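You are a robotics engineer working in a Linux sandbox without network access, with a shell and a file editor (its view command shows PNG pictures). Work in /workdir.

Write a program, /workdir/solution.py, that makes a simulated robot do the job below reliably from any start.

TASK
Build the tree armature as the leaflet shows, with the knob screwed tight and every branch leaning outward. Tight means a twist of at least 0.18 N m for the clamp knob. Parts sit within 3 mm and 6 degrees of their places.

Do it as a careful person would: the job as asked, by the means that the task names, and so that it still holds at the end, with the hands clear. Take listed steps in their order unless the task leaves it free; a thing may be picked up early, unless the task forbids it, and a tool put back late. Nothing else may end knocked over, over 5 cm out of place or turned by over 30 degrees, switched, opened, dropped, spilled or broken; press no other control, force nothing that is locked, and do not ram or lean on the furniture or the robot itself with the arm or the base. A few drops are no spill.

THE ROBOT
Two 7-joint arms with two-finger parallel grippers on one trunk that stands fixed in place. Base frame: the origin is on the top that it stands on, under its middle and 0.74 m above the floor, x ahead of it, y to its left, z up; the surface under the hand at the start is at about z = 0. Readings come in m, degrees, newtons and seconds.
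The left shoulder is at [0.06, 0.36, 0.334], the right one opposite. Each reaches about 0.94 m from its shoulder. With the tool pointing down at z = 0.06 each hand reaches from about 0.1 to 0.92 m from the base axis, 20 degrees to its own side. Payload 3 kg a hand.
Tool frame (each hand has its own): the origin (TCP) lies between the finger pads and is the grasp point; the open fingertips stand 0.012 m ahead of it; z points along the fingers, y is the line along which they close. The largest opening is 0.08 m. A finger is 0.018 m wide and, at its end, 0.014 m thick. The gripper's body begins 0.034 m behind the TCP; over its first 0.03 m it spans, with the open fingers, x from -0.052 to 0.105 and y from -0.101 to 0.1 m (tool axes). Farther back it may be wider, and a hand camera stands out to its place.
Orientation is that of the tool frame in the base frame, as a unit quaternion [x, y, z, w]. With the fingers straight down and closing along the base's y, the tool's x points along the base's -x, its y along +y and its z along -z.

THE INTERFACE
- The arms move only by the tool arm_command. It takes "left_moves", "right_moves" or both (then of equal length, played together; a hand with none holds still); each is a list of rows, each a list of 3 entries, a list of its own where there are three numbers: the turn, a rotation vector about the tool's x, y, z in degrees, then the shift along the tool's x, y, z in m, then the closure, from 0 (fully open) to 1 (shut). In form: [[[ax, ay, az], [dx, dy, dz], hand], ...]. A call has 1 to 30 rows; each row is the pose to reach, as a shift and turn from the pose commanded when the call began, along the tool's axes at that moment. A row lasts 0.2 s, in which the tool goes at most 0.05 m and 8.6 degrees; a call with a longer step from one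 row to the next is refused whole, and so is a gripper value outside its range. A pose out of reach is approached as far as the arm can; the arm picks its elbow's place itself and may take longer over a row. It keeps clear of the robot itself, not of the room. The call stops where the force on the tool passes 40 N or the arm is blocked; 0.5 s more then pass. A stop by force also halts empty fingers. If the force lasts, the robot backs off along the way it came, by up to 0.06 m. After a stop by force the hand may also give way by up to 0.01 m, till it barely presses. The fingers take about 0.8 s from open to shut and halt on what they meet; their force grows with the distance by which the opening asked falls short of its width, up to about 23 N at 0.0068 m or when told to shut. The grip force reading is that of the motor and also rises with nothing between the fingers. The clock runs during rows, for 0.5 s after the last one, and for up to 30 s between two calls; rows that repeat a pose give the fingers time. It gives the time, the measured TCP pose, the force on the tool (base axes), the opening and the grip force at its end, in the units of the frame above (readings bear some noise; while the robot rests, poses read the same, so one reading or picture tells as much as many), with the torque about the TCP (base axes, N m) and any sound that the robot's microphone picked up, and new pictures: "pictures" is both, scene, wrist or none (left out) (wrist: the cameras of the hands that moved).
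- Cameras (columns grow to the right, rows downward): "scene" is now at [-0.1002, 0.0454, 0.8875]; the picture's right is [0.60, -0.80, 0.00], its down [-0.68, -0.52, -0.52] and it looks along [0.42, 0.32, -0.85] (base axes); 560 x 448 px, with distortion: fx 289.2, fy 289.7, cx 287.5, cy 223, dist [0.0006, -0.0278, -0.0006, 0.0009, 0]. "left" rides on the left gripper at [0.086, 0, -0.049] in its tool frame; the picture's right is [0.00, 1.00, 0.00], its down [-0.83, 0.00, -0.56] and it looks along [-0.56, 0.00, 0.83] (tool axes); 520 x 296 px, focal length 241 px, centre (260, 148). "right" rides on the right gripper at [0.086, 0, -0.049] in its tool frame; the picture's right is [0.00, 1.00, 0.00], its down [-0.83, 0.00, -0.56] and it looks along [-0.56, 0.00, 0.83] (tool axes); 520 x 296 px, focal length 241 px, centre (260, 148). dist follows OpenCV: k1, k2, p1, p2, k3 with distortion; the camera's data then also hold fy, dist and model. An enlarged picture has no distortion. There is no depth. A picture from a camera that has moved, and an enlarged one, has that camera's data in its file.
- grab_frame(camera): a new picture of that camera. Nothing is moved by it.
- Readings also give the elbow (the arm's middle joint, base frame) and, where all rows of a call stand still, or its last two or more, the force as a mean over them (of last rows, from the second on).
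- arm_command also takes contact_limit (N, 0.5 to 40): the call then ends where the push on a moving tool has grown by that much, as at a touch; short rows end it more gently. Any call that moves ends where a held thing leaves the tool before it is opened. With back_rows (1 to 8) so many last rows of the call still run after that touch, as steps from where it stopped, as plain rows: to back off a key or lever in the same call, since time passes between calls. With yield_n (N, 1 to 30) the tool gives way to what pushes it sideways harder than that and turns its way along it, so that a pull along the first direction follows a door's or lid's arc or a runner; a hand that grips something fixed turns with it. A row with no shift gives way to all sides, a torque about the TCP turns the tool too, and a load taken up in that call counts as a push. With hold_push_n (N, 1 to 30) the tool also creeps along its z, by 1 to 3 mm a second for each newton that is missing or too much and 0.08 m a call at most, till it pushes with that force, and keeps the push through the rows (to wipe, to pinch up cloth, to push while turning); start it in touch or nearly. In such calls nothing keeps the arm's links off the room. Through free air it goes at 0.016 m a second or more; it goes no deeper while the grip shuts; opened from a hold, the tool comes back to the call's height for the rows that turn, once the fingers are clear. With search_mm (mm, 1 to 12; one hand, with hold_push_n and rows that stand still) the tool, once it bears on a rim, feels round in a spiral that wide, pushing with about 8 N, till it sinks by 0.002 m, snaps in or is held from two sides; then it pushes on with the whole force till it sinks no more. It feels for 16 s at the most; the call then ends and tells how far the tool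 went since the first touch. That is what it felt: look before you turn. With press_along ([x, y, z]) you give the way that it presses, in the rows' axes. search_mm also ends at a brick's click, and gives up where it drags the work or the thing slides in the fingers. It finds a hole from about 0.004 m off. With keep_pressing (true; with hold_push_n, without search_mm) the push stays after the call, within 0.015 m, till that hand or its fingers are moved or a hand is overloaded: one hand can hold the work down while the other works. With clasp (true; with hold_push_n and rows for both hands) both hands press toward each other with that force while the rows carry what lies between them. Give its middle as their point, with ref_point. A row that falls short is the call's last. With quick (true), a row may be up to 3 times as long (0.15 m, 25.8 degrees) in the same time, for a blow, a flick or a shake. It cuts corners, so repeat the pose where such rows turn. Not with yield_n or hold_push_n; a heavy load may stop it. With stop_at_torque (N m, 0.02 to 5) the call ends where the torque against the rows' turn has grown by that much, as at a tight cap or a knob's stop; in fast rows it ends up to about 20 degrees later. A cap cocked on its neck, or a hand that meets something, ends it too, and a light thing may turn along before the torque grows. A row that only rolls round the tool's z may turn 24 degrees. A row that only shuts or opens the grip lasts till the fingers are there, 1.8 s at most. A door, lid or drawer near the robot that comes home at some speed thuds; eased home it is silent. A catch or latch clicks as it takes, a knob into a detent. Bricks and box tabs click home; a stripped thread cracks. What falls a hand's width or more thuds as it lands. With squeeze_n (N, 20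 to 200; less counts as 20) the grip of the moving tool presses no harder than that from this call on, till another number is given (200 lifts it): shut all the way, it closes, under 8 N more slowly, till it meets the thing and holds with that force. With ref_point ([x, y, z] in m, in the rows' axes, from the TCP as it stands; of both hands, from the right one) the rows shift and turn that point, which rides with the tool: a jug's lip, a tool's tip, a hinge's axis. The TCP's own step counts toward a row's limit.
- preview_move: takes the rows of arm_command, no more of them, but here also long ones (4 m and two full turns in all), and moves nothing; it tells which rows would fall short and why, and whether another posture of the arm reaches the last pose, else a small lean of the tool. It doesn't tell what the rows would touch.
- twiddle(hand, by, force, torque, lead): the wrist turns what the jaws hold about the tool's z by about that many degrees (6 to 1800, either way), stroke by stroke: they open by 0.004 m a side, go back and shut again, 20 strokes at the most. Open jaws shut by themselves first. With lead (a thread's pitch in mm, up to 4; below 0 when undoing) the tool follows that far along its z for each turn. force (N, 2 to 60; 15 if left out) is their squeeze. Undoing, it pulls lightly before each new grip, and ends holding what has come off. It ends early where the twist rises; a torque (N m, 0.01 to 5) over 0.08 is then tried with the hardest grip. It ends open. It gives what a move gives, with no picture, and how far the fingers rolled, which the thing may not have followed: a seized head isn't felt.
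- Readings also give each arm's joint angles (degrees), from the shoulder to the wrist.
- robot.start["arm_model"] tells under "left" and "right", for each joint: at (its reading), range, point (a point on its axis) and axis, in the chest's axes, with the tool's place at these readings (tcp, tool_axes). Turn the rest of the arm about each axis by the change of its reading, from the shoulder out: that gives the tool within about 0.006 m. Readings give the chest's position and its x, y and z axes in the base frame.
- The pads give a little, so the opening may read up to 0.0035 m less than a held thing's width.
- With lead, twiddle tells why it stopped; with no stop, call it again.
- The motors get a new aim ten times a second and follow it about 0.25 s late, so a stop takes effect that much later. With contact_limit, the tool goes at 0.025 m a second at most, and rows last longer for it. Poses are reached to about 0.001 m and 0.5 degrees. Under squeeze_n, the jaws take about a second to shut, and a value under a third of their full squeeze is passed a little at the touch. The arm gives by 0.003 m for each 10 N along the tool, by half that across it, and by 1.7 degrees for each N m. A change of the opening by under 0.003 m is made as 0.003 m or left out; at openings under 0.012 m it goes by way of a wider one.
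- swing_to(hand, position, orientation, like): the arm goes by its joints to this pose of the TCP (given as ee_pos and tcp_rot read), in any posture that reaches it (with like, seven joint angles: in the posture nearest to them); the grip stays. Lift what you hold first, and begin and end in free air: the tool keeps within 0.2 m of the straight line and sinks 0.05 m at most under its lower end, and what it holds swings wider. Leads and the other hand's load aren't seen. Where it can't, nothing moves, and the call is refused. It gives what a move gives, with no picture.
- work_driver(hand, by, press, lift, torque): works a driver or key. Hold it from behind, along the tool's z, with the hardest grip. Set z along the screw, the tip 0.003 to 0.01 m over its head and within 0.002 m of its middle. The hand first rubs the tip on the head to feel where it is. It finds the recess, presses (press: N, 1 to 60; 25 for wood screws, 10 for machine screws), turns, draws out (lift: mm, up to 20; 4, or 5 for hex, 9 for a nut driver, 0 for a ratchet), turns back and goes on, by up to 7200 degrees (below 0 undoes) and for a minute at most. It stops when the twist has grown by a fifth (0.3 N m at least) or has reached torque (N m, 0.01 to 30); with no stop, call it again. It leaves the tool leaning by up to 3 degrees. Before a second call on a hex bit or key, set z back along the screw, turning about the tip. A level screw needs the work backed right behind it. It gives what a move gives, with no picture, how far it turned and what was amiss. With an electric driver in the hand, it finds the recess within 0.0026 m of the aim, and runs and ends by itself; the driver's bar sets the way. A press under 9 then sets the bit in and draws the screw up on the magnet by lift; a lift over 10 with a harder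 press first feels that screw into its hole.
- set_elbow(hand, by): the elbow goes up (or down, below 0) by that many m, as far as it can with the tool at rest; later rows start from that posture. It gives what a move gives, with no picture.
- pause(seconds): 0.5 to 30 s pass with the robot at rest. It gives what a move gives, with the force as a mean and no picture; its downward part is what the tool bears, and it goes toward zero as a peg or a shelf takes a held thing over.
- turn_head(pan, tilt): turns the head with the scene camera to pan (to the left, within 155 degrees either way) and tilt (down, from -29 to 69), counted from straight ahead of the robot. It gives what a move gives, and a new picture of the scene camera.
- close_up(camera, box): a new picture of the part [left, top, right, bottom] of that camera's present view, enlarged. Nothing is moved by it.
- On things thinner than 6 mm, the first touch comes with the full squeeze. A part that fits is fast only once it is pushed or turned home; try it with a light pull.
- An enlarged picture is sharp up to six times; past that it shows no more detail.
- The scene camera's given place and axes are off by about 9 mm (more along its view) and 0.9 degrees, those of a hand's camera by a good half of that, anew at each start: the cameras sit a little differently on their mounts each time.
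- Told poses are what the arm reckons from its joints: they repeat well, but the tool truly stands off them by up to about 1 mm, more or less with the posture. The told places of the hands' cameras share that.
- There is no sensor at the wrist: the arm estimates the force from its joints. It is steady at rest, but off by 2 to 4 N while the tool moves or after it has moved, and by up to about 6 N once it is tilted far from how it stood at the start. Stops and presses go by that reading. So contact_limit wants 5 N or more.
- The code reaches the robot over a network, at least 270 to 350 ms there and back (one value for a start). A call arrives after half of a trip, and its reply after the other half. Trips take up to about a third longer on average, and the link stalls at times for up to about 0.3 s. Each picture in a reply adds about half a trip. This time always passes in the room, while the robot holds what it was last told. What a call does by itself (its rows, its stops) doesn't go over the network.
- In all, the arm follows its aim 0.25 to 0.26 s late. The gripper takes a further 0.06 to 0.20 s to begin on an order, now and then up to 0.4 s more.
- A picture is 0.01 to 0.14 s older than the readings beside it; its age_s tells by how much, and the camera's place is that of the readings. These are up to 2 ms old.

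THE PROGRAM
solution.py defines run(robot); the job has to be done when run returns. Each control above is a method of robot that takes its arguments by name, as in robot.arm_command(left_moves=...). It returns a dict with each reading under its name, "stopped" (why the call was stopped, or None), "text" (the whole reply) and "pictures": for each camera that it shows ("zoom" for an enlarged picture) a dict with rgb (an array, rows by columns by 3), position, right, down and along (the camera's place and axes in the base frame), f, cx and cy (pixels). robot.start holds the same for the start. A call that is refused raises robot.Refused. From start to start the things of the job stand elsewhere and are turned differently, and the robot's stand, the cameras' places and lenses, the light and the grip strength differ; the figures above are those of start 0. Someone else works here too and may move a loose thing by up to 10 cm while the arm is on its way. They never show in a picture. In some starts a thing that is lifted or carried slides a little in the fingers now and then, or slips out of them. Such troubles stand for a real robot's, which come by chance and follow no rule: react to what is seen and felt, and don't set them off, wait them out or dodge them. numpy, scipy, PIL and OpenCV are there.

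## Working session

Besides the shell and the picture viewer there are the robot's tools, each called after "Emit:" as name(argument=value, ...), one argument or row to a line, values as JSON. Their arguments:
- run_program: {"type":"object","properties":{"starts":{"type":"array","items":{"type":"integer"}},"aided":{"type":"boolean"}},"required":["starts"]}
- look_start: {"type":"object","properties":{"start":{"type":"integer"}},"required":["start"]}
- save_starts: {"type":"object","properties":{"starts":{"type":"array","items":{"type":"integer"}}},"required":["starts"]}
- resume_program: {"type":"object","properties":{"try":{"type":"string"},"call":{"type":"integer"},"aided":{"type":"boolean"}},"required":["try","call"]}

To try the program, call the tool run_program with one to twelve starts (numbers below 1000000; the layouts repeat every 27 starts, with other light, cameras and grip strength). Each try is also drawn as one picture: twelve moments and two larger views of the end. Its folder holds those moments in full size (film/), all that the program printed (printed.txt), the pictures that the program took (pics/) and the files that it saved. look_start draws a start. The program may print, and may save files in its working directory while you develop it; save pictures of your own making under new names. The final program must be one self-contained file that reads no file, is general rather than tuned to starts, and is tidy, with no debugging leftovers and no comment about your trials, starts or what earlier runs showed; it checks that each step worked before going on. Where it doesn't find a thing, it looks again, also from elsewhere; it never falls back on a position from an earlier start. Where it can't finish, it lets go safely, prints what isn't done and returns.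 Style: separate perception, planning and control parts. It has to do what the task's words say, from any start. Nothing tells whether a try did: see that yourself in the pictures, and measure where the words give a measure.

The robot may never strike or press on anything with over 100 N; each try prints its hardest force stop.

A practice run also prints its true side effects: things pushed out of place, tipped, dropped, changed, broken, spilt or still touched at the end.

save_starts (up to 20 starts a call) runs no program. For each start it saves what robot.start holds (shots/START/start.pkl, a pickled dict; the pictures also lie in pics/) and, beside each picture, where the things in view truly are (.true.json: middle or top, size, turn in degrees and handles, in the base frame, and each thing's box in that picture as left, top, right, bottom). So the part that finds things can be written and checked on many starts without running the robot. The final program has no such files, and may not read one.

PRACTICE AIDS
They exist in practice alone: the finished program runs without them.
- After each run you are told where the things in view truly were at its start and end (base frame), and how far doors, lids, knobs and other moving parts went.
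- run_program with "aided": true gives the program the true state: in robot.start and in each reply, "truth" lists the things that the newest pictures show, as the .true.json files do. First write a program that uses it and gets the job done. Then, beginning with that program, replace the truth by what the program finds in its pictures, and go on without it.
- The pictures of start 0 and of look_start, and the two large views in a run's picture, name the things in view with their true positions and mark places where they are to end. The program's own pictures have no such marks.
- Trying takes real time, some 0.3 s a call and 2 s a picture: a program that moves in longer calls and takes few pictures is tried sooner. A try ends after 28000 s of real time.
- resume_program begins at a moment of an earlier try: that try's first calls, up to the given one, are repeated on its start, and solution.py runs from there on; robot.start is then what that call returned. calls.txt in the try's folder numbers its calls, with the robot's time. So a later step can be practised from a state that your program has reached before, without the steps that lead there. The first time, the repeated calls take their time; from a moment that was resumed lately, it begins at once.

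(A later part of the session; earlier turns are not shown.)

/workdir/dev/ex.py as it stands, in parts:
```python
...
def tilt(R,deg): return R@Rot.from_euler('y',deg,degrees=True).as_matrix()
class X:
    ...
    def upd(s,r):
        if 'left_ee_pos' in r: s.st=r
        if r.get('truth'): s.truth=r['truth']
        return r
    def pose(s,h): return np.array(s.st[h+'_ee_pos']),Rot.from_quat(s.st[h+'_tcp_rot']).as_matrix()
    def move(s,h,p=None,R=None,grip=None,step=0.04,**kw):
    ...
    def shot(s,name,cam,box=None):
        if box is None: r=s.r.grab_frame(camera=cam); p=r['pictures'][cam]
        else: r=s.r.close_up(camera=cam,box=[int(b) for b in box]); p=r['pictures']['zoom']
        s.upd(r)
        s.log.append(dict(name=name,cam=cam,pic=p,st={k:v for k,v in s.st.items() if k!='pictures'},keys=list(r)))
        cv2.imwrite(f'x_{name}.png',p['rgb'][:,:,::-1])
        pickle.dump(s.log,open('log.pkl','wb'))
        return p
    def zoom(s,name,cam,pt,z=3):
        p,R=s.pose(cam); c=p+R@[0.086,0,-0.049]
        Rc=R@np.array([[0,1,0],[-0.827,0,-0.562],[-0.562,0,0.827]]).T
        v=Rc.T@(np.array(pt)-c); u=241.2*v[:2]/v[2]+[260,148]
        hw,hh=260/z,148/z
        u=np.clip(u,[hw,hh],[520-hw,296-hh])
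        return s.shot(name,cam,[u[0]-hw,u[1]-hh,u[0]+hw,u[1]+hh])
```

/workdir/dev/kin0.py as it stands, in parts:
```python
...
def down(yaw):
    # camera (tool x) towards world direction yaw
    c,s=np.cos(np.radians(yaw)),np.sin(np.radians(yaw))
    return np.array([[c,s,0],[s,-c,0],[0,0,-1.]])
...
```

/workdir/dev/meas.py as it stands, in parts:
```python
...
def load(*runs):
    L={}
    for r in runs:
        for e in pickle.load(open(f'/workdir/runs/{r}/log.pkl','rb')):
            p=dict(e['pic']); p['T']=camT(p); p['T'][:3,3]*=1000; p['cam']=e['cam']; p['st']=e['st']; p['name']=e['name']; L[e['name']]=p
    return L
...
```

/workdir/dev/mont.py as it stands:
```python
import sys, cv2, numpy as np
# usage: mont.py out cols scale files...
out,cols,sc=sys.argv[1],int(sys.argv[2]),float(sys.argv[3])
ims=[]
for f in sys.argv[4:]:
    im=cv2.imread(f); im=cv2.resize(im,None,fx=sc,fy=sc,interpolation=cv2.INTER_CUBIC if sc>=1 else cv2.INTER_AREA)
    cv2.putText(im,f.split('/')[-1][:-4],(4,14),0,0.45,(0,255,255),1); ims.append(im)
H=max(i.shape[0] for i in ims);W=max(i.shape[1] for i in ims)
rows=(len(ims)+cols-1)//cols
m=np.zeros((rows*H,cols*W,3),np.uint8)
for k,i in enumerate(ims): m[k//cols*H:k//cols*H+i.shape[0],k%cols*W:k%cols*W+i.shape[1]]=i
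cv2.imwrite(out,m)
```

View /workdir/tmp/a.png

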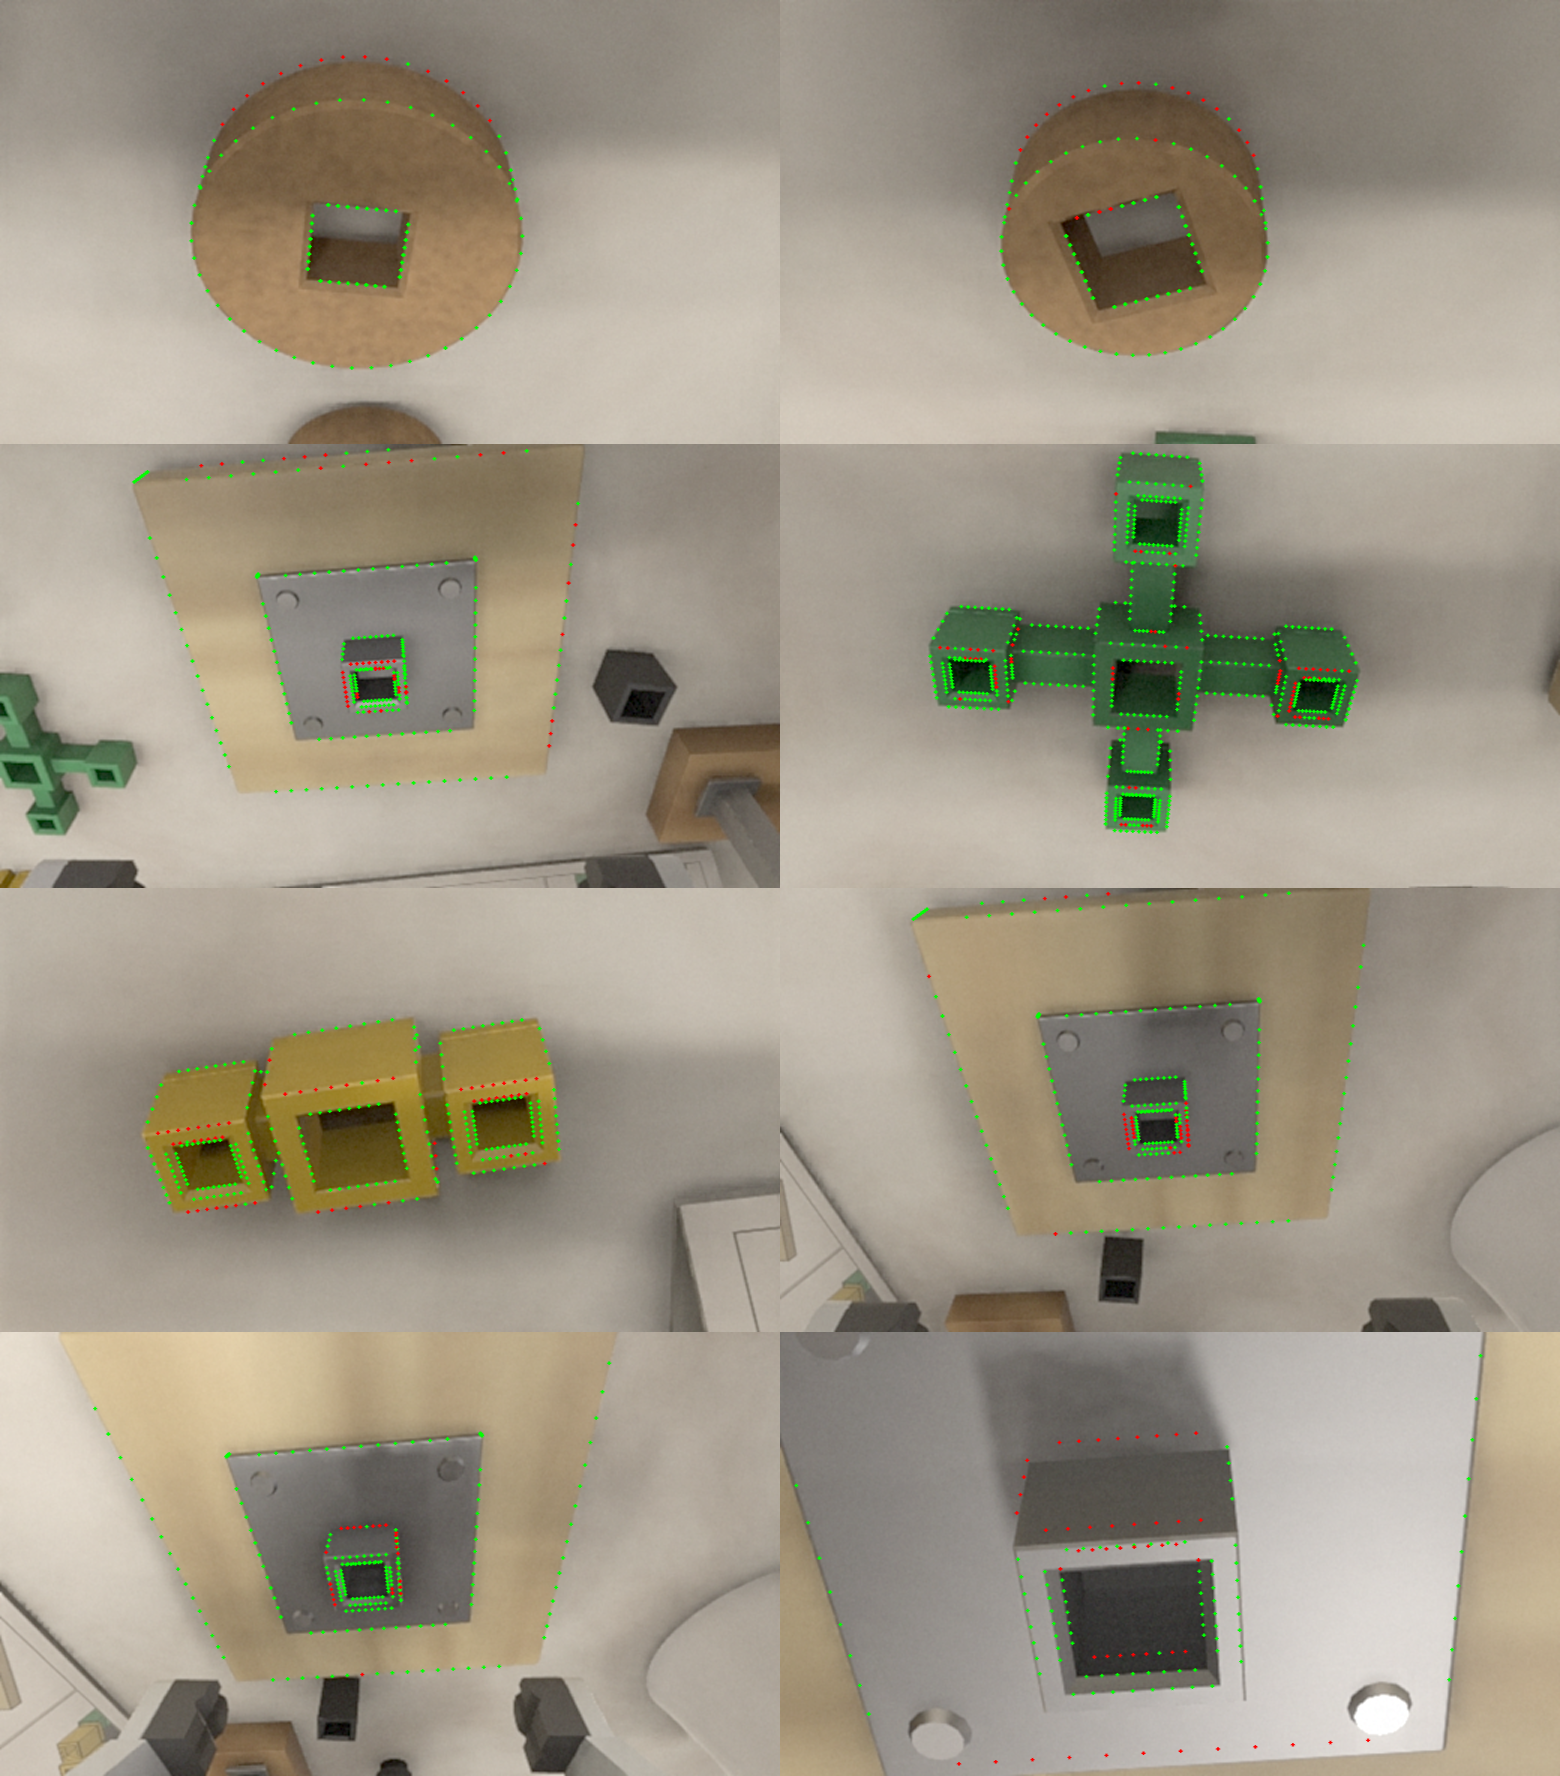

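```bash
cd /workdir; cat >> dev/ex.py <<'EOF'
    def wait(s,t=0.6): return s.upd(s.r.pause(seconds=t))
    def go(s,h,p=None,R=None,**kw):
        p0,R0=s.pose(h); p=p0 if p is None else p; R=R0 if R is None else R
        s.move(h,p,R,**kw); s.wait(); s.move(h,p,R); s.wait()
        p1,R1=s.pose(h); print('   settled',(p1-p)*1000,np.round(Rot.from_matrix(R1@R.T).as_rotvec(degrees=True),2))
    def dz(s,h,d,**kw):
        p,R=s.pose(h); r=s.move(h,p+[0,0,d],R,**kw); print('     ',[l for l in r['text'].split('\n') if not l.startswith(('left','right','chest','head','clock'))]); return r
    def tell(s,h,*names):
        s.upd(s.r.grab_frame(camera=h))
        for t in s.truth:
            if any(n in t['name'] for n in names): print('   TRUTH',{k:v for k,v in t.items() if k not in('box','size')})
EOF
cat > solution.py <<'EOF'
import sys; sys.path.insert(0,'/workdir/dev')
from ex import *
def run(robot):
    x=X(robot)
    T={t['name']:t for t in x.truth}
    B=np.array(T['armature board']['centre'][:2]); by=T['armature board']['yaw']
    c=T['square post']['centre']; yw=T['square post']['yaw']
    x.move('right',[0.40,-0.10,0.25])
    x.go('left',[c[0],c[1],0.22],down(yw-90),grip=0.5)
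    x.shot('p0','left')
    x.go('left',[c[0],c[1],0.130])
    x.shot('p1','left')
    x.move('left',grip=1); x.wait()
    x.shot('p2','left')
    x.dz('left',0.06); x.wait(); x.tell('left','post')
    x.go('left',[B[0],B[1],0.19],down(by-90))
    x.shot('p3','left'); x.zoom('p3z','left',[B[0],B[1],0.055],4)
    x.go('right',[B[0],B[1]-0.13,0.13],tilt(down(-90),-25))
    x.shot('p4','right'); x.zoom('p4z','right',[B[0],B[1],0.06],3)
    x.go('right',[0.40,-0.05,0.20],down(180))
    x.dz('left',-0.05,contact_limit=8); x.wait(); x.tell('left','post')
    x.move('left',grip=0.5); x.dz('left',0.06); x.tell('left','post')
    x.move('left',[0.36,0.55,0.28],down(180))
    for n,w in (('large cork ring',0),('medium cork ring',0.1),('small cork ring',0.2)):
        c=T[n]['centre']; yw=T[n]['yaw']
        x.move('right',[c[0],c[1],0.24],down(yw),grip=w)
        x.go('right',[c[0],c[1],0.016])
        x.move('right',grip=1,squeeze_n=20); x.wait(); x.shot(n[:3]+'0','right')
        x.dz('right',0.21)
        x.go('right',[B[0],B[1],0.20],down(by)); x.shot(n[:3]+'1','right'); x.tell('right',n)
        x.dz('right',-0.050,contact_limit=8); x.wait(); x.shot(n[:3]+'2','right'); x.tell('right',n)
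        r=x.move('right',grip=w); print(r['text'][-300:]); x.dz('right',0.08); x.tell('right',n,'post')
    x.shot('end','right')
EOF
```

```text
(no output)
```

Emit:
run_program(
  starts=[10],
  aided=true,
)

```text
start 10: the program ran to its end; ended at 141 s after 107 calls; force stops 0; side effects: none; picture: runs/006_start10/film.png
truly, at the start (base frame, m): armature board middle [0.369, 0.259, 0.023], turned -93.0 degrees; square post middle [0.359, 0.42, 0.082], turned -98.0 degrees; large cork ring middle [0.185, 0.06, 0.008], turned -71.0 degrees; medium cork ring middle [0.246, -0.022, 0.008], turned -91.0 degrees; small cork ring middle [0.188, 0.141, 0.008], turned -100.0 degrees; four-way hub middle [0.396, 0.095, 0.01], turned -97.0 degrees; spacer middle [0.282, 0.448, 0.015], turned -60.0 degrees; two-way hub middle [0.4, -0.03, 0.01], turned -70.0 degrees; long branch middle [0.422, 0.649, 0.055], turned -8.0 degrees; long branch middle [0.417, 0.612, 0.055], turned -8.0 degrees; long branch middle [0.412, 0.574, 0.055], turned -8.0 degrees; long branch middle [0.406, 0.536, 0.055], turned -8.0 degrees; short branch middle [0.384, 0.501, 0.043], turned -8.0 degrees; short branch middle [0.379, 0.463, 0.043], turned -8.0 degrees; clamp knob middle [0.272, 0.5, 0.01], turned 174.0 degrees; armature leaflet middle [0.602, 0.243, 0.133], turned -85.0 degrees
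truly, at the end (base frame, m): armature board middle [0.369, 0.259, 0.023], turned -93.0 degrees; square post middle [0.369, 0.259, 0.102], turned -93.0 degrees; large cork ring middle [0.369, 0.259, 0.057], turned -92.0 degrees; medium cork ring middle [0.369, 0.259, 0.073], turned -92.0 degrees; small cork ring middle [0.369, 0.259, 0.089], turned -93.0 degrees; four-way hub middle [0.396, 0.095, 0.01], turned -97.0 degrees; spacer middle [0.282, 0.448, 0.015], turned -60.0 degrees; two-way hub middle [0.4, -0.03, 0.01], turned -70.0 degrees; long branch middle [0.422, 0.649, 0.055], turned -8.0 degrees; long branch middle [0.417, 0.612, 0.055], turned -8.0 degrees; long branch middle [0.412, 0.574, 0.055], turned -8.0 degrees; long branch middle [0.406, 0.536, 0.055], turned -8.0 degrees; short branch middle [0.384, 0.501, 0.043], turned -8.0 degrees; short branch middle [0.379, 0.463, 0.043], turned -8.0 degrees; clamp knob middle [0.272, 0.5, 0.01], turned 174.0 degrees; armature leaflet middle [0.602, 0.243, 0.133], turned -85.0 degrees
, 'tilt': 0, 'foot_top_z': [0.065, 0.081]}
right t 113.4 at [0.1875 0.1407 0.2398] err [-0.5 -0.3 -0.2] [ 0.29 -0.35  0.1 ] q [81.2, 1.4, -5.5, 131.6, -0.1, 46.6, -4.3] F [1.2, 0.6, 0.3] w 0.064 None
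right t 115.4 at [0.1869 0.1412 0.016 ] err [-1.1  0.2  0. ] [-0.22  0.26  0.  ] q [80.2, 30.9, -3.6, 131.4, 5.7, 17.7, -8.4] F [-1.7, -0.2, 0.4] w 0.064 None
right t 117.8 at [0.188  0.1414 0.0161] err [0.  0.4 0.1] [-0.06  0.25  0.09] q [80.2, 30.9, -3.6, 131.3, 5.7, 17.7, -8.5] F [-1.8, 1.1, 0.5] w 0.064 None
   settled [-0.1  0.4  0.1] [-0.06  0.25  0.09]
right t 121.8 at [0.188  0.1414 0.0161] err [0.1 0.  0. ] [-0.09 -0.07 -0.48] q [80.2, 30.9, -3.6, 131.3, 5.8, 17.7, -8.2] F [-2.3, -0.2, 2.0] w 0.0372 None
right t 125.8 at [0.188  0.1406 0.2264] err [ 0.  -0.8  0.3] [0. 0. 0.] q [82.7, 2.8, -7.0, 132.1, 0.3, 44.9, -4.3] F [-0.3, -2.7, 0.5] w 0.037 None
      []
right t 127.8 at [0.3691 0.2597 0.1999] err [ 0.1  0.7 -0.1] [0.25 0.07 0.08] q [71.6, 33.2, -9.9, 91.5, 6.7, 55.7, -27.6] F [-0.3, -0.4, 0.5] w 0.037 None
right t 130.2 at [0.3686 0.2592 0.1996] err [-0.4  0.2 -0.4] [-0.25 -0.07  0.08] q [71.9, 33.3, -10.0, 91.3, 6.3, 56.2, -27.2] F [0.4, -0.8, 0.8] w 0.037 None
   settled [-0.2  0.3 -0.2] [-0.25 -0.07  0.08]
   TRUTH {'name': 'small cork ring', 'centre': [0.369, 0.259, 0.192], 'yaw': -93.0, 'tilt': 0, 'foot_top_z': [0.184, 0.2]}
right t 135.3 at [0.369  0.2596 0.1497] err [ 0.2  0.3 -0.1] [0. 0. 0.] q [71.1, 37.3, -9.0, 92.4, 6.7, 51.0, -27.4] F [0.2, -0.8, 1.1] w 0.037 None
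      []
   TRUTH {'name': 'small cork ring', 'centre': [0.369, 0.259, 0.142], 'yaw': -93.0, 'tilt': 0, 'foot_top_z': [0.134, 0.15]}
right t 139.0 at [0.369  0.2597 0.15  ] err [ 0.  -0.1 -0.1] [0. 0. 0.] q [71.1, 37.3, -9.0, 92.4, 6.7, 51.0, -27.4] F [0.2, -0.8, 1.3] w 0.064 None
right_joint angles: [71.1, 37.3, -9.0, 92.4, 6.7, 51.0, -27.4]
right_elbow: [0.155, -0.1219, 0.536]
right joints allow a turn about the tool's z of: [170.0, -210.0]
chest position: [-0.0001, -0.0001, 0.3341]
chest axes: [[1.0, 0.0, 0.0], [0.0, 1.0, 0.0], [0.0, 0.0, 1.0]]
head pan, tilt: [24.6, 61.3]
right t 140.2 at [0.368  0.2593 0.2297] err [-1.  -0.4 -0.3] [0. 0. 0.] q [72.4, 31.2, -10.8, 90.1, 6.2, 59.5, -27.1] F [1.2, -1.3, 0.2] w 0.064 None
      []
   TRUTH {'name': 'square post', 'centre': [0.369, 0.259, 0.102], 'yaw': -93.0, 'tilt': 0, 'foot_top_z': [0.025, 0.178]}
   TRUTH {'name': 'small cork ring', 'centre': [0.369, 0.259, 0.089], 'yaw': -93.0, 'tilt': 0, 'foot_top_z': [0.081, 0.097]}
```

```bash
cd /workdir; grep -v "^right_\|^chest\|^head" runs/006_start10/printed.txt | cut -c1-210 | head -60;  python3 -c "
import pickle, numpy as np
from scipy.spatial.transform import Rotation as R
np.set_printoptions(precision=2,suppress=True,linewidth=200)
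L=pickle.load(open('runs/006_start10/log.pkl','rb'))
a=np.radians(34.2)
N=np.array([[0,1,0],[-np.cos(a),0,-np.sin(a)],[-np.sin(a),0,np.cos(a)]]).T
for e in L:
    h=e['cam'];p=e['pic'];d=e['st']
    Rt=R.from_quat(d[h+'_tcp_rot']).as_matrix()
    Rc=np.c_[p['right'],p['down'],p['along']]
    print(e['name'].ljust(14),h,1000*Rt.T@(p['position']-d[h+'_ee_pos']),R.from_matrix(Rt.T@Rc@N.T).as_rotvec(degrees=True))
"; cd runs/006_start10;  python3 ../../dev/mont.py /workdir/tmp/a.png 3 1.0 x_p0.png x_p1.png x_p2.png x_p3.png x_p3z.png x_p4z.png x_lar0.png x_lar1.png x_lar2.png x_sma1.png x_sma2.png x_end.png
```

```text
right t 1.7 at [ 0.3998 -0.1     0.2499] err [-0.2  0.  -0.1] [ 0.23 -0.11  0.  ] q [36.3, -14.1, 1.1, 147.5, 0.5, 46.4, 37.0] F [1.8, 0.5, 0.6] w 0.08 None
left t 3.5 at [0.359  0.4198 0.2199] err [ 0.  -0.2 -0.1] [-0.13 -0.22 -0.02] q [-13.3, -35.0, 2.2, 170.0, 2.0, 44.8, -20.9] F [-0.5, -1.6, 0.6] w 0.0399 None
left t 5.9 at [0.3593 0.4199 0.2202] err [ 0.3 -0.1  0.2] [ 0.24  0.1  -0.02] q [-13.4, -34.8, 2.6, 169.8, 1.7, 45.0, -20.5] F [0.5, -0.8, 1.4] w 0.0399 None
   settled [ 0.3 -0.1  0.2] [ 0.24  0.1  -0.02]
left t 9.1 at [0.3576 0.4201 0.1299] err [-1.4  0.1 -0.1] [0.01 0.11 0.  ] q [-13.6, -15.8, 2.8, 173.4, 1.3, 22.5, -20.1] F [-1.0, -1.4, 0.1] w 0.0399 None
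left t 11.5 at [0.36   0.4203 0.1302] err [1.  0.3 0.2] [0. 0. 0.] q [-13.6, -15.5, 2.9, 173.0, 1.3, 22.5, -20.0] F [-0.7, 0.0, 0.8] w 0.0399 None
   settled [1.  0.4 0.1] [0. 0. 0.]
left t 14.8 at [0.36   0.4204 0.1301] err [0. 0. 0.] [0. 0. 0.] q [-13.6, -15.5, 2.8, 173.0, 1.3, 22.5, -20.1] F [-0.6, 0.0, 0.7] w 0.016 None
left t 17.8 at [0.3592 0.4203 0.1898] err [-0.8 -0.1 -0.3] [0. 0. 0.] q [-13.1, -29.4, 2.3, 171.6, 1.4, 37.8, -20.2] F [-1.8, -0.7, -3.5] w 0.016 None
      []
   TRUTH {'name': 'square post', 'centre': [0.359, 0.421, 0.141], 'yaw': -98.0, 'tilt': 0, 'foot_top_z': [0.065, 0.218]}
left t 21.5 at [0.369  0.2585 0.1901] err [ 0.  -0.5  0.1] [0.12 0.23 0.14] q [2.4, -25.9, 18.8, 167.8, 13.1, 37.8, 6.1] F [0.4, -0.5, -1.2] w 0.016 None
left t 23.9 at [0.3688 0.2595 0.1896] err [-0.2  0.5 -0.4] [ 0.11 -0.    0.14] q [2.4, -26.0, 18.7, 168.0, 13.2, 37.6, 5.9] F [0.2, -1.7, -1.2] w 0.016 None
   settled [-0.2  0.5 -0.3] [ 0.11 -0.    0.14]
right t 29.4 at [0.3685 0.129  0.1297] err [-0.5  0.  -0.3] [ 0.16 -0.04  0.16] q [36.7, 21.1, 23.1, 132.4, 38.7, 8.6, -70.7] F [0.7, -1.3, 0.1] w 0.08 None
right t 31.8 at [0.3696 0.1292 0.1301] err [0.6 0.2 0.1] [ 0.16  0.   -0.  ] q [36.7, 21.1, 23.0, 132.3, 38.6, 8.7, -70.5] F [0.9, -1.6, 0.6] w 0.08 None
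   settled [0.6 0.1 0.1] [ 0.16  0.   -0.  ]
right t 37.3 at [ 0.3995 -0.0498  0.2005] err [-0.5  0.2  0.5] [-0.34 -0.11 -0.11] q [54.5, -3.0, -12.1, 143.8, -1.5, 39.3, 43.7] F [1.0, 0.5, 0.8] w 0.08 None
right t 39.7 at [ 0.3997 -0.0496  0.2004] err [-0.3  0.4  0.4] [0.11 0.11 0.11] q [54.5, -3.0, -12.1, 143.9, -0.7, 39.1, 42.8] F [0.2, 0.4, -0.1] w 0.08 None
   settled [-0.4  0.4  0.4] [0.11 0.11 0.11]
left t 43.8 at [0.3694 0.259  0.1501] err [ 0.6 -0.5 10.4] [-0.11  0.   -0.  ] q [1.6, -17.5, 20.0, 169.2, 12.6, 27.9, 6.6] F [0.0, -1.3, 1.8] w 0.016 stopped in row 2 (left hand): the force on the tool changed
      ["stopped in row 2 (left hand): the force on the tool changed by as much as was asked; the commanded pose now lies on the row's line, as far along as the tool got"]
   TRUTH {'name': 'square post', 'centre': [0.369, 0.259, 0.102], 'yaw': -93.0, 'tilt': 0, 'foot_top_z': [0.025, 0.178]}
left t 46.9 at [0.3694 0.2591 0.1501] err [0. 0. 0.] [ 0.11 -0.    0.  ] q [1.6, -17.5, 20.0, 169.2, 12.6, 27.9, 6.6] F [-0.3, -1.4, 1.2] w 0.0399 None
left t 48.1 at [0.3688 0.2593 0.2101] err [-0.6  0.2  0. ] [-0.11  0.   -0.  ] q [2.9, -29.7, 17.7, 167.0, 12.9, 42.2, 6.0] F [-0.9, -2.0, -1.6] w 0.0399 None
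      []
   TRUTH {'name': 'square post', 'centre': [0.369, 0.259, 0.102], 'yaw': -93.0, 'tilt': 0, 'foot_top_z': [0.025, 0.178]}
left t 50.9 at [0.3607 0.551  0.2793] err [ 0.7  1.  -0.7] [-0.23  0.34 -0.46] q [-21.5, -30.9, -11.0, 156.7, -6.9, 54.3, -27.3] F [-0.9, -0.4, 0.0] w 0.0399 None
right t 54.5 at [0.1846 0.0602 0.2397] err [-0.4  0.2 -0.3] [-0.19  0.13 -0.04] q [73.9, -10.9, -0.4, 145.8, -0.1, 45.3, -35.5] F [1.7, -1.7, 0.8] w 0.08 None
right t 56.5 at [0.1862 0.0606 0.0163] err [1.2 0.6 0.3] [-0.   -0.   -0.25] q [74.6, 24.3, -0.8, 145.9, 2.5, 10.1, -37.4] F [-2.1, 0.2, 1.3] w 0.08 None
right t 58.9 at [0.1847 0.0598 0.016 ] err [-0.3 -0.2  0. ] [0.   0.   0.32] q [74.6, 24.3, -0.7, 146.1, 2.3, 9.8, -37.7] F [-1.3, 0.6, 2.6] w 0.08 None
   settled [-0.2 -0.1  0.1] [0.   0.   0.32]
right t 62.7 at [0.1848 0.0599 0.016 ] err [ 0.   0.  -0.1] [0. 0. 0.] q [74.5, 24.3, -0.7, 146.1, 2.4, 9.8, -37.7] F [-1.3, 0.7, 2.6] w 0.0571 None
right t 66.7 at [0.1844 0.0589 0.2265] err [-0.4 -1.   0.5] [-0.    0.   -0.07] q [73.1, -9.6, 0.3, 146.8, 0.2, 43.0, -36.0] F [0.0, -1.2, 0.3] w 0.0571 None
      []
right t 68.9 at [0.3695 0.2597 0.2005] err [0.5 0.7 0.5] [0.17 0.16 0.08] q [69.0, 32.9, -6.8, 91.4, 4.7, 55.8, -26.4] F [-1.3, -2.4, -0.4] w 0.0571 None
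right t 71.3 at [0.3693 0.2593 0.2005] err [0.3 0.3 0.5] [ 0.16 -0.    0.  ] q [69.1, 32.8, -6.9, 91.6, 4.5, 55.7, -26.2] F [-0.1, -3.0, 0.4] w 0.0571 None
   settled [0.3 0.3 0.5] [ 0.16 -0.    0.  ]
   TRUTH {'name': 'large cork ring', 'centre': [0.37, 0.259, 0.193], 'yaw': -94.0, 'tilt': 0, 'foot_top_z': [0.184, 0.201]}
right t 76.4 at [0.3691 0.2593 0.1506] err [-0.2  0.   0.1] [0. 0. 0.] q [70.0, 37.0, -7.7, 92.7, 6.0, 50.6, -27.0] F [-0.7, -2.2, 2.7] w 0.0571 None
      []
   TRUTH {'name': 'large cork ring', 'centre': [0.369, 0.259, 0.143], 'yaw': -94.0, 'tilt': 0, 'foot_top_z': [0.134, 0.151]}
right t 79.9 at [0.3691 0.2593 0.1508] err [0. 0. 0.] [0. 0. 0.] q [70.0, 37.0, -7.7, 92.7, 6.0, 50.6, -27.0] F [-0.6, -2.2, 2.9] w 0.08 None
ight_joint angles: [70.0, 37.0, -7.7, 92.7, 6.0, 50.6, -27.0]
right joints allow a turn about the tool's z of: [170.0, -210.0]
right t 81.1 at [0.3694 0.2586 0.2305] err [ 0.3 -0.7 -0.3] [-0.08 -0.08 -0.  ] q [69.6, 30.7, -7.5, 90.5, 4.5, 59.0, -26.2] F [-1.4, -0.6, 1.2] w 0.08 None
      []
   TRUTH {'name': 'square post', 'centre': [0.369, 0.259, 0.102], 'yaw': -93.0, 'tilt': 0, 'foot_top_z': [0.025, 0.178]}
   TRUTH {'name': 'large cork ring', 'centre': [0.369, 0.259, 0.057], 'yaw': -92.0, 'tilt': 0, 'foot_top_z': [0.049, 0.065]}
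right t 84.1 at [ 0.2452 -0.0212  0.2396] err [-0.8  0.8 -0.4] [ 0.16 -0.   -0.46] q [70.5, -20.6, -9.6, 155.2, -4.6, 45.1, -23.8] F [1.0, -2.1, 0.4] w 0.072 None
right t 86.1 at [ 0.2464 -0.023   0.0159] err [ 0.4 -1.  -0.1] [-0.24 -0.08  0.49] q [65.8, 20.7, -2.4, 155.3, 9.3, 4.1, -34.7] F [-0.3, -1.4, 1.1] w 0.072 None
right t 88.5 at [ 0.2459 -0.0222  0.0163] err [-0.1 -0.2  0.3] [ 0.24 -0.08 -0.  ] q [64.6, 20.7, -1.2, 155.4, 9.9, 3.5, -34.9] F [-1.3, -2.3, -0.4] w 0.072 None
   settled [-0.2 -0.2  0.3] [ 0.24 -0.08 -0.  ]
right t 92.3 at [ 0.2458 -0.0222  0.0163] err [0. 0. 0.] [0. 0. 0.] q [64.6, 20.8, -1.2, 155.4, 9.9, 3.5, -34.9] F [-1.3, -2.3, -0.4] w 0.047 None
right t 96.2 at [ 0.2469 -0.0215  0.2269] err [1.1 0.7 0.6] [0. 0. 0.] q [70.2, -19.0, -9.6, 156.0, -4.3, 42.5, -24.3] F [-0.1, -0.2, -0.4] w 0.047 None
      []
right t 98.5 at [0.3684 0.2591 0.1981] err [-0.6  0.1 -1.9] [-0.15  0.49 -0.08] q [70.6, 33.3, -8.7, 91.2, 6.1, 56.2, -27.0] F [0.5, -1.3, 1.1] w 0.047 None
right t 101.0 at [0.3689 0.2592 0.1998] err [-0.1  0.2 -0.2] [ 0.16 -0.   -0.08] q [70.8, 33.0, -8.8, 91.6, 5.8, 55.8, -26.8] F [0.4, -0.1, -0.5] w 0.047 None
   settled [-0.1  0.1 -0.3] [ 0.16 -0.   -0.08]
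   TRUTH {'name': 'medium cork ring', 'centre': [0.369, 0.259, 0.192], 'yaw': -92.0, 'tilt': 0, 'foot_top_z': [0.184, 0.2]}
p0             left [ 87.08  -0.36 -47.8 ] [ 0.   -0.02  0.06]
p1             left [ 86.84  -0.63 -47.81] [ 0.01 -0.02  0.04]
p2             left [ 86.84  -0.63 -47.81] [ 0.03 -0.04  0.04]
p3             left [ 86.97  -0.65 -47.8 ] [0.06 0.03 0.09]
p3z            left [ 86.97  -0.65 -47.8 ] [0.06 0.02 0.08]
p4             right [ 85.75  -0.2  -49.12] [ 0.05 -0.03  0.07]
p4z            right [ 85.75  -0.2  -49.12] [ 0.04 -0.03  0.07]
lar0           right [ 86.18  -0.24 -49.3 ] [-0.04 -0.04  0.09]
lar1           right [ 86.16  -0.41 -49.64] [0.05 0.07 0.02]
lar2           right [ 85.66  -0.29 -49.34] [0.05 0.09 0.04]
med0           right [ 85.87  -0.46 -49.21] [-0.12 -0.    0.12]
med1           right [ 85.56  -0.5  -49.74] [-0.01  0.08  0.07]
med2           right [ 85.96  -0.42 -49.64] [-0.02  0.09  0.06]
sma0           right [ 86.13  -0.16 -49.16] [-0.07 -0.    0.05]
sma1           right [ 85.91  -0.24 -49.34] [0.04 0.01 0.05]
sma2           right [ 86.11  -0.25 -49.34] [0.03 0.02 0.05]
end            right [ 85.69  -0.73 -49.54] [0.02 0.01 0.06]
```

View /workdir/tmp/a.png

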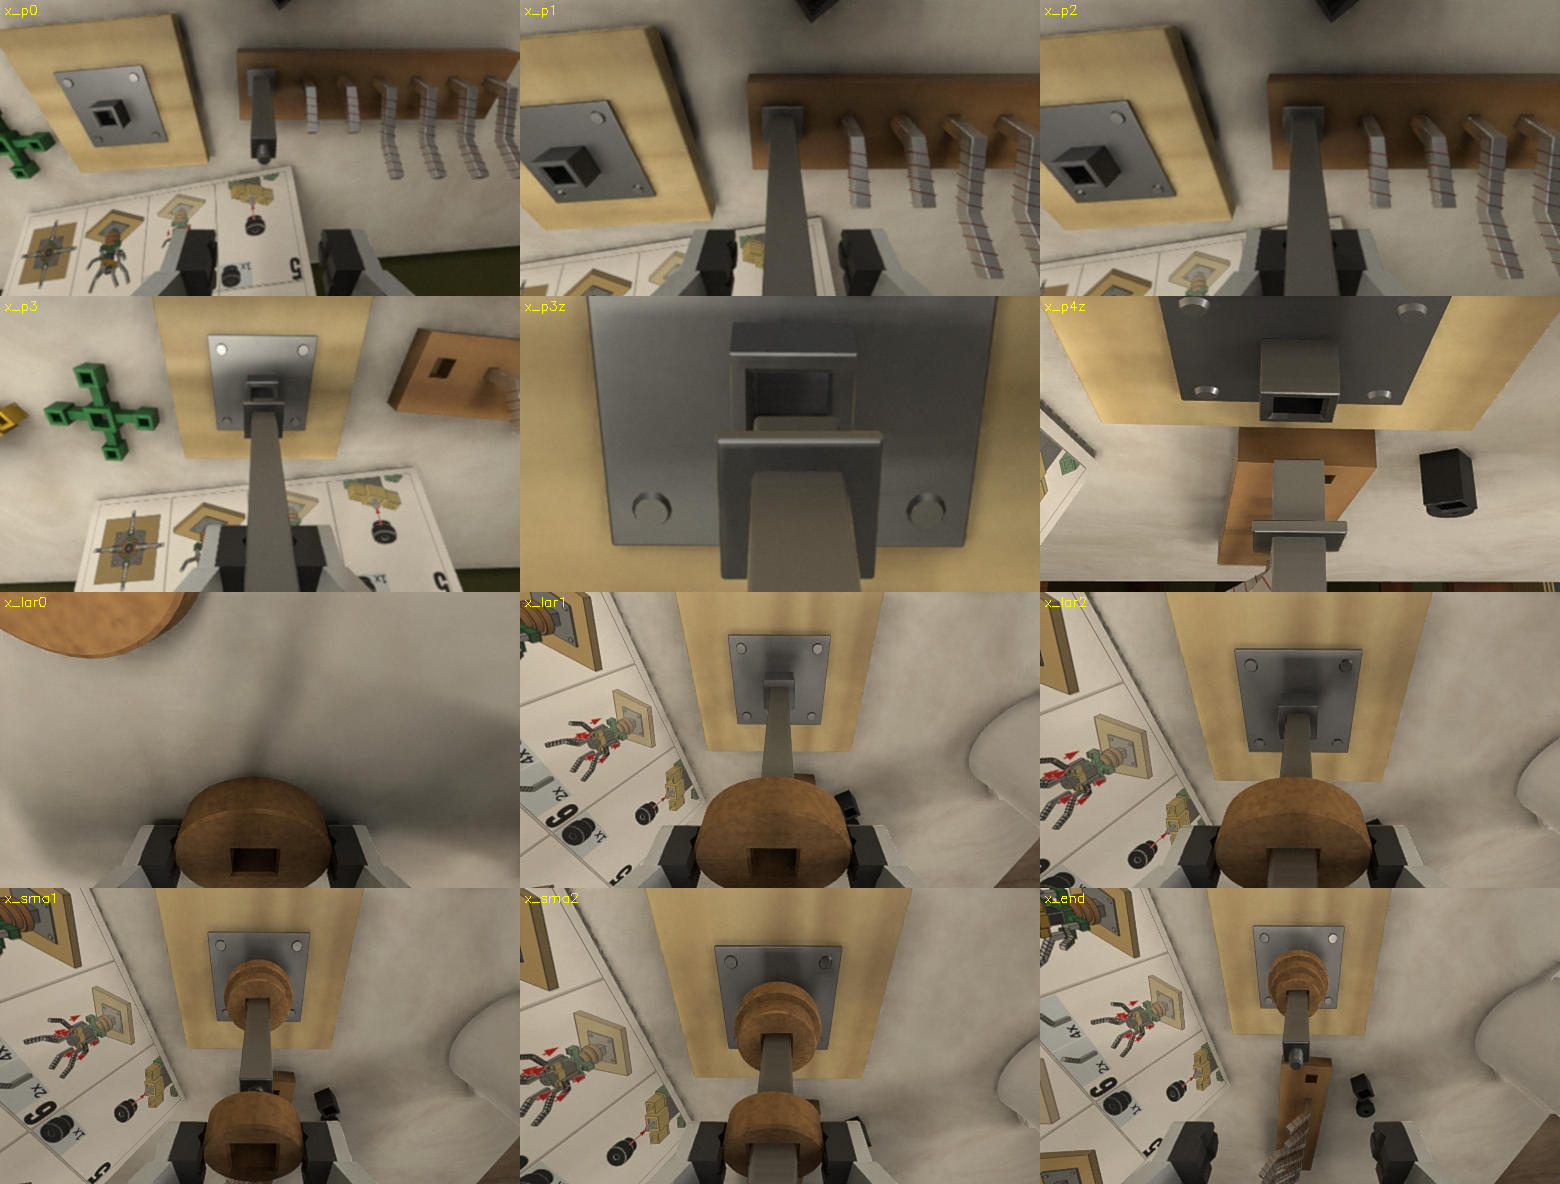

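```bash
cd /workdir; cat > solution.py <<'EOF'
import sys; sys.path.insert(0,'/workdir/dev')
from ex import *
def extra(r): print('   ',[l for l in r['text'].split('\n') if not l.startswith(('left_e','right_e','left_j','right_j','chest','head','clock','left_tcp','right_tcp'))])
def run(robot):
    x=X(robot)
    if 'left_ee_pos' not in x.st: 
        pass
    B=np.array([0.369,0.259]); by=-93
    for n,c,yw,w,z,add,zp in (('four-way',(0.396,0.095),-97,0.3,0.016,-45,0.150),('two-way',(0.4,-0.03),-70,0.45,0.016,-90,0.16)):
        x.move('right',[c[0],c[1],0.22],down(yw+add),grip=w)
        x.go('right',[c[0],c[1],z])
        x.move('right',grip=1,squeeze_n=200); x.wait(); x.shot(n[:3]+'0','right')
        x.dz('right',0.20)
        x.go('right',[B[0],B[1],0.20],down(by+add)); x.shot(n[:3]+'1','right'); x.tell('right',n)
        x.dz('right',zp-0.2,contact_limit=8); x.wait(); x.shot(n[:3]+'2','right'); x.tell('right',n)
        r=x.move('right',grip=w); x.dz('right',0.08); x.tell('right',n,'post'); x.shot(n[:3]+'3','right')
        x.move('right',[0.40,-0.05,0.25])
        if n=='four-way':
            c=(0.282,0.448)
            x.move('left',[0.36,0.50,0.20],tilt(down(210),20),grip=0.4)
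            x.go('left',[c[0],c[1],0.10]); x.shot('spa','left')
            x.go('left',[c[0],c[1],0.024])
            x.move('left',grip=1); x.wait(); x.shot('spa0','left'); x.dz('left',0.20)
            x.go('left',[B[0],B[1],0.21],tilt(down(by-90),20)); x.shot('spa1','left'); x.tell('left','spacer')
            x.dz('left',-0.052,contact_limit=8); x.wait(); x.shot('spa2','left'); x.tell('left','spacer')
            x.move('left',grip=0.4); x.dz('left',0.07); x.tell('left','spacer')
            x.move('left',[0.36,0.55,0.25],down(180))
    c=(0.272,0.5)
    x.move('left',[0.33,0.53,0.12],down(180),grip=0.35)
    x.go('left',[c[0]+0.02,c[1]+0.02,0.07]); x.shot('kno','left'); x.zoom('knoz','left',[c[0],c[1],0.01],4)
    x.go('left',[c[0],c[1],0.019])
    x.move('left',grip=1); x.wait(); x.shot('kno0','left'); x.move('left',[0.33,0.53,0.10]); x.move('left',[0.36,0.50,0.22])
    x.go('left',[B[0],B[1],0.21],down(by-90)); x.shot('kno1','left'); x.tell('left','knob')
    x.go('right',[B[0],B[1]-0.11,0.235],tilt(down(-90),-40)); x.zoom('knoside','right',[B[0],B[1],0.19],3)
    x.move('right',[0.40,-0.05,0.25],down(180))
    x.dz('left',-0.035,contact_limit=6); x.wait(); x.shot('kno2','left'); x.tell('left','knob')
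EOF
tail -3 runs/006_start10/calls.txt
```

```text
105 140.2 s arm_command
106 140.5 s grab_frame
107 140.9 s grab_frame
```

Emit:
resume_program(
  try="006_start10",
  call=105,
  aided=true,
)

```text
start 10: the program ran to its end; ended at 288 s after 108 calls; force stops 2, the hardest at 47 N; side effects: ar knob is still touched; picture: runs/007_start10/film.png
truly, at the start (base frame, m): armature board middle [0.369, 0.259, 0.023], turned -93.0 degrees; square post middle [0.359, 0.42, 0.082], turned -98.0 degrees; large cork ring middle [0.185, 0.06, 0.008], turned -71.0 degrees; medium cork ring middle [0.246, -0.022, 0.008], turned -91.0 degrees; small cork ring middle [0.188, 0.141, 0.008], turned -100.0 degrees; four-way hub middle [0.396, 0.095, 0.01], turned -97.0 degrees; spacer middle [0.282, 0.448, 0.015], turned -60.0 degrees; two-way hub middle [0.4, -0.03, 0.01], turned -70.0 degrees; long branch middle [0.422, 0.649, 0.055], turned -8.0 degrees; long branch middle [0.417, 0.612, 0.055], turned -8.0 degrees; long branch middle [0.412, 0.574, 0.055], turned -8.0 degrees; long branch middle [0.406, 0.536, 0.055], turned -8.0 degrees; short branch middle [0.384, 0.501, 0.043], turned -8.0 degrees; short branch middle [0.379, 0.463, 0.043], turned -8.0 degrees; clamp knob middle [0.272, 0.5, 0.01], turned 174.0 degrees; armature leaflet middle [0.602, 0.243, 0.133], turned -85.0 degrees
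truly, at the end (base frame, m): armature board middle [0.369, 0.259, 0.023], turned -93.0 degrees; square post middle [0.369, 0.259, 0.102], turned -93.0 degrees; large cork ring middle [0.369, 0.259, 0.057], turned -92.0 degrees; medium cork ring middle [0.369, 0.259, 0.073], turned -93.0 degrees; small cork ring middle [0.369, 0.259, 0.089], turned -93.0 degrees; four-way hub middle [0.369, 0.259, 0.107], turned -93.0 degrees; spacer middle [0.369, 0.259, 0.132], turned -93.0 degrees; two-way hub middle [0.403, -0.038, 0.01], turned -70.0 degrees; long branch middle [0.422, 0.649, 0.055], turned -8.0 degrees; long branch middle [0.417, 0.612, 0.055], turned -8.0 degrees; long branch middle [0.412, 0.574, 0.055], turned -8.0 degrees; long branch middle [0.406, 0.536, 0.055], turned -8.0 degrees; short branch middle [0.384, 0.501, 0.043], turned -8.0 degrees; short branch middle [0.379, 0.463, 0.043], turned -8.0 degrees; clamp knob middle [0.369, 0.259, 0.184], turned 171.0 degrees; armature leaflet middle [0.602, 0.243, 0.133], turned -85.0 degrees
23 -0.11 -0.  ]
left t 251.9 at [0.2711 0.4998 0.019 ] err [-0.9 -0.2  0. ] [ 0.11 -0.11 -0.  ] q [-118.3, -42.8, 118.0, 166.6, 103.3, 37.8, -99.1] F [-1.3, 0.2, 0.6] w 0.0521 None
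left t 254.3 at [0.2723 0.5003 0.0191] err [0.3 0.3 0.1] [0. 0. 0.] q [-118.4, -42.8, 117.8, 166.4, 102.8, 38.0, -98.9] F [-1.6, -0.1, 0.7] w 0.0521 None
   settled [0.2 0.3 0.1] [0. 0. 0.]
left t 257.1 at [0.2722 0.5003 0.019 ] err [ 0.   0.  -0.1] [0. 0. 0.] q [-118.4, -42.8, 117.8, 166.4, 102.9, 38.0, -98.9] F [-1.4, -0.3, 0.6] w 0.029 None
left t 260.3 at [0.3302 0.5293 0.1003] err [ 0.2 -0.7  0.3] [0. 0. 0.] q [-104.6, -40.6, 91.3, 163.9, 73.1, 42.7, -80.6] F [-0.6, 0.0, -1.2] w 0.029 None
left t 262.1 at [0.3602 0.5    0.2198] err [ 0.2  0.  -0.2] [0. 0. 0.] q [-83.8, -55.7, 63.7, 161.1, 54.5, 65.5, -65.3] F [-1.2, -0.4, -0.9] w 0.029 None
left t 264.6 at [0.369  0.2587 0.2086] err [ 0.  -0.3 -1.4] [ 0.23 -0.12  0.25] q [-44.5, -64.0, 68.8, 161.7, 61.8, 71.6, -29.4] F [-0.8, 1.0, -0.6] w 0.029 None
left t 267.0 at [0.3695 0.2587 0.2101] err [ 0.5 -0.3  0.1] [0.01 0.23 0.02] q [-44.8, -63.7, 68.4, 161.4, 61.4, 71.9, -29.6] F [-1.6, -0.4, 1.0] w 0.029 None
   settled [ 0.4 -0.4  0.1] [-0.11  0.35  0.02]
   TRUTH {'name': 'clamp knob', 'centre': [0.369, 0.259, 0.201], 'yaw': 171.0, 'tilt': 0, 'foot_top_z': [0.191, 0.211]}
right t 275.4 at [0.3717 0.1479 0.2349] err [ 2.7 -1.1 -0.1] [ 0.53 -0.33 -0.03] q [-13.9, 25.9, 72.2, 137.4, 15.7, 1.2, -56.5] F [2.3, -7.2, 2.3] w 0.0435 None
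right t 277.8 at [0.3698 0.1484 0.2355] err [ 0.8 -0.6  0.5] [ 0.28  0.28 -0.07] q [-14.2, 25.8, 72.6, 137.4, 15.9, 1.9, -56.2] F [4.7, -9.8, 0.1] w 0.0435 None
   settled [ 0.8 -0.6  0.5] [ 0.31  0.31 -0.15]
right t 283.6 at [ 0.3983 -0.0486  0.2537] err [-1.7  1.4  3.7] [-0.92 -0.34  0.  ] q [-83.6, 14.3, 126.9, 140.5, -16.1, 49.7, 54.8] F [0.0, -1.3, 1.0] w 0.0435 None
left t 285.4 at [0.3699 0.2592 0.1933] err [ 0.2  0.3 18. ] [0. 0. 0.] q [-45.4, -61.9, 71.5, 162.1, 63.7, 69.1, -30.1] F [-0.8, -0.6, 1.3] w 0.029 stopped in row 1 (left hand): the force on the tool changed by as much as was asked; the commanded pose now lies on the row's line, as far along as the tool got
      ['stops so far: 2, the hardest at 47 N', "stopped in row 1 (left hand): the force on the tool changed by as much as was asked; the commanded pose now lies on the row's line, as far along as the tool got"]
   TRUTH {'name': 'clamp knob', 'centre': [0.369, 0.259, 0.184], 'yaw': 171.0, 'tilt': 0, 'foot_top_z': [0.174, 0.195]}
```

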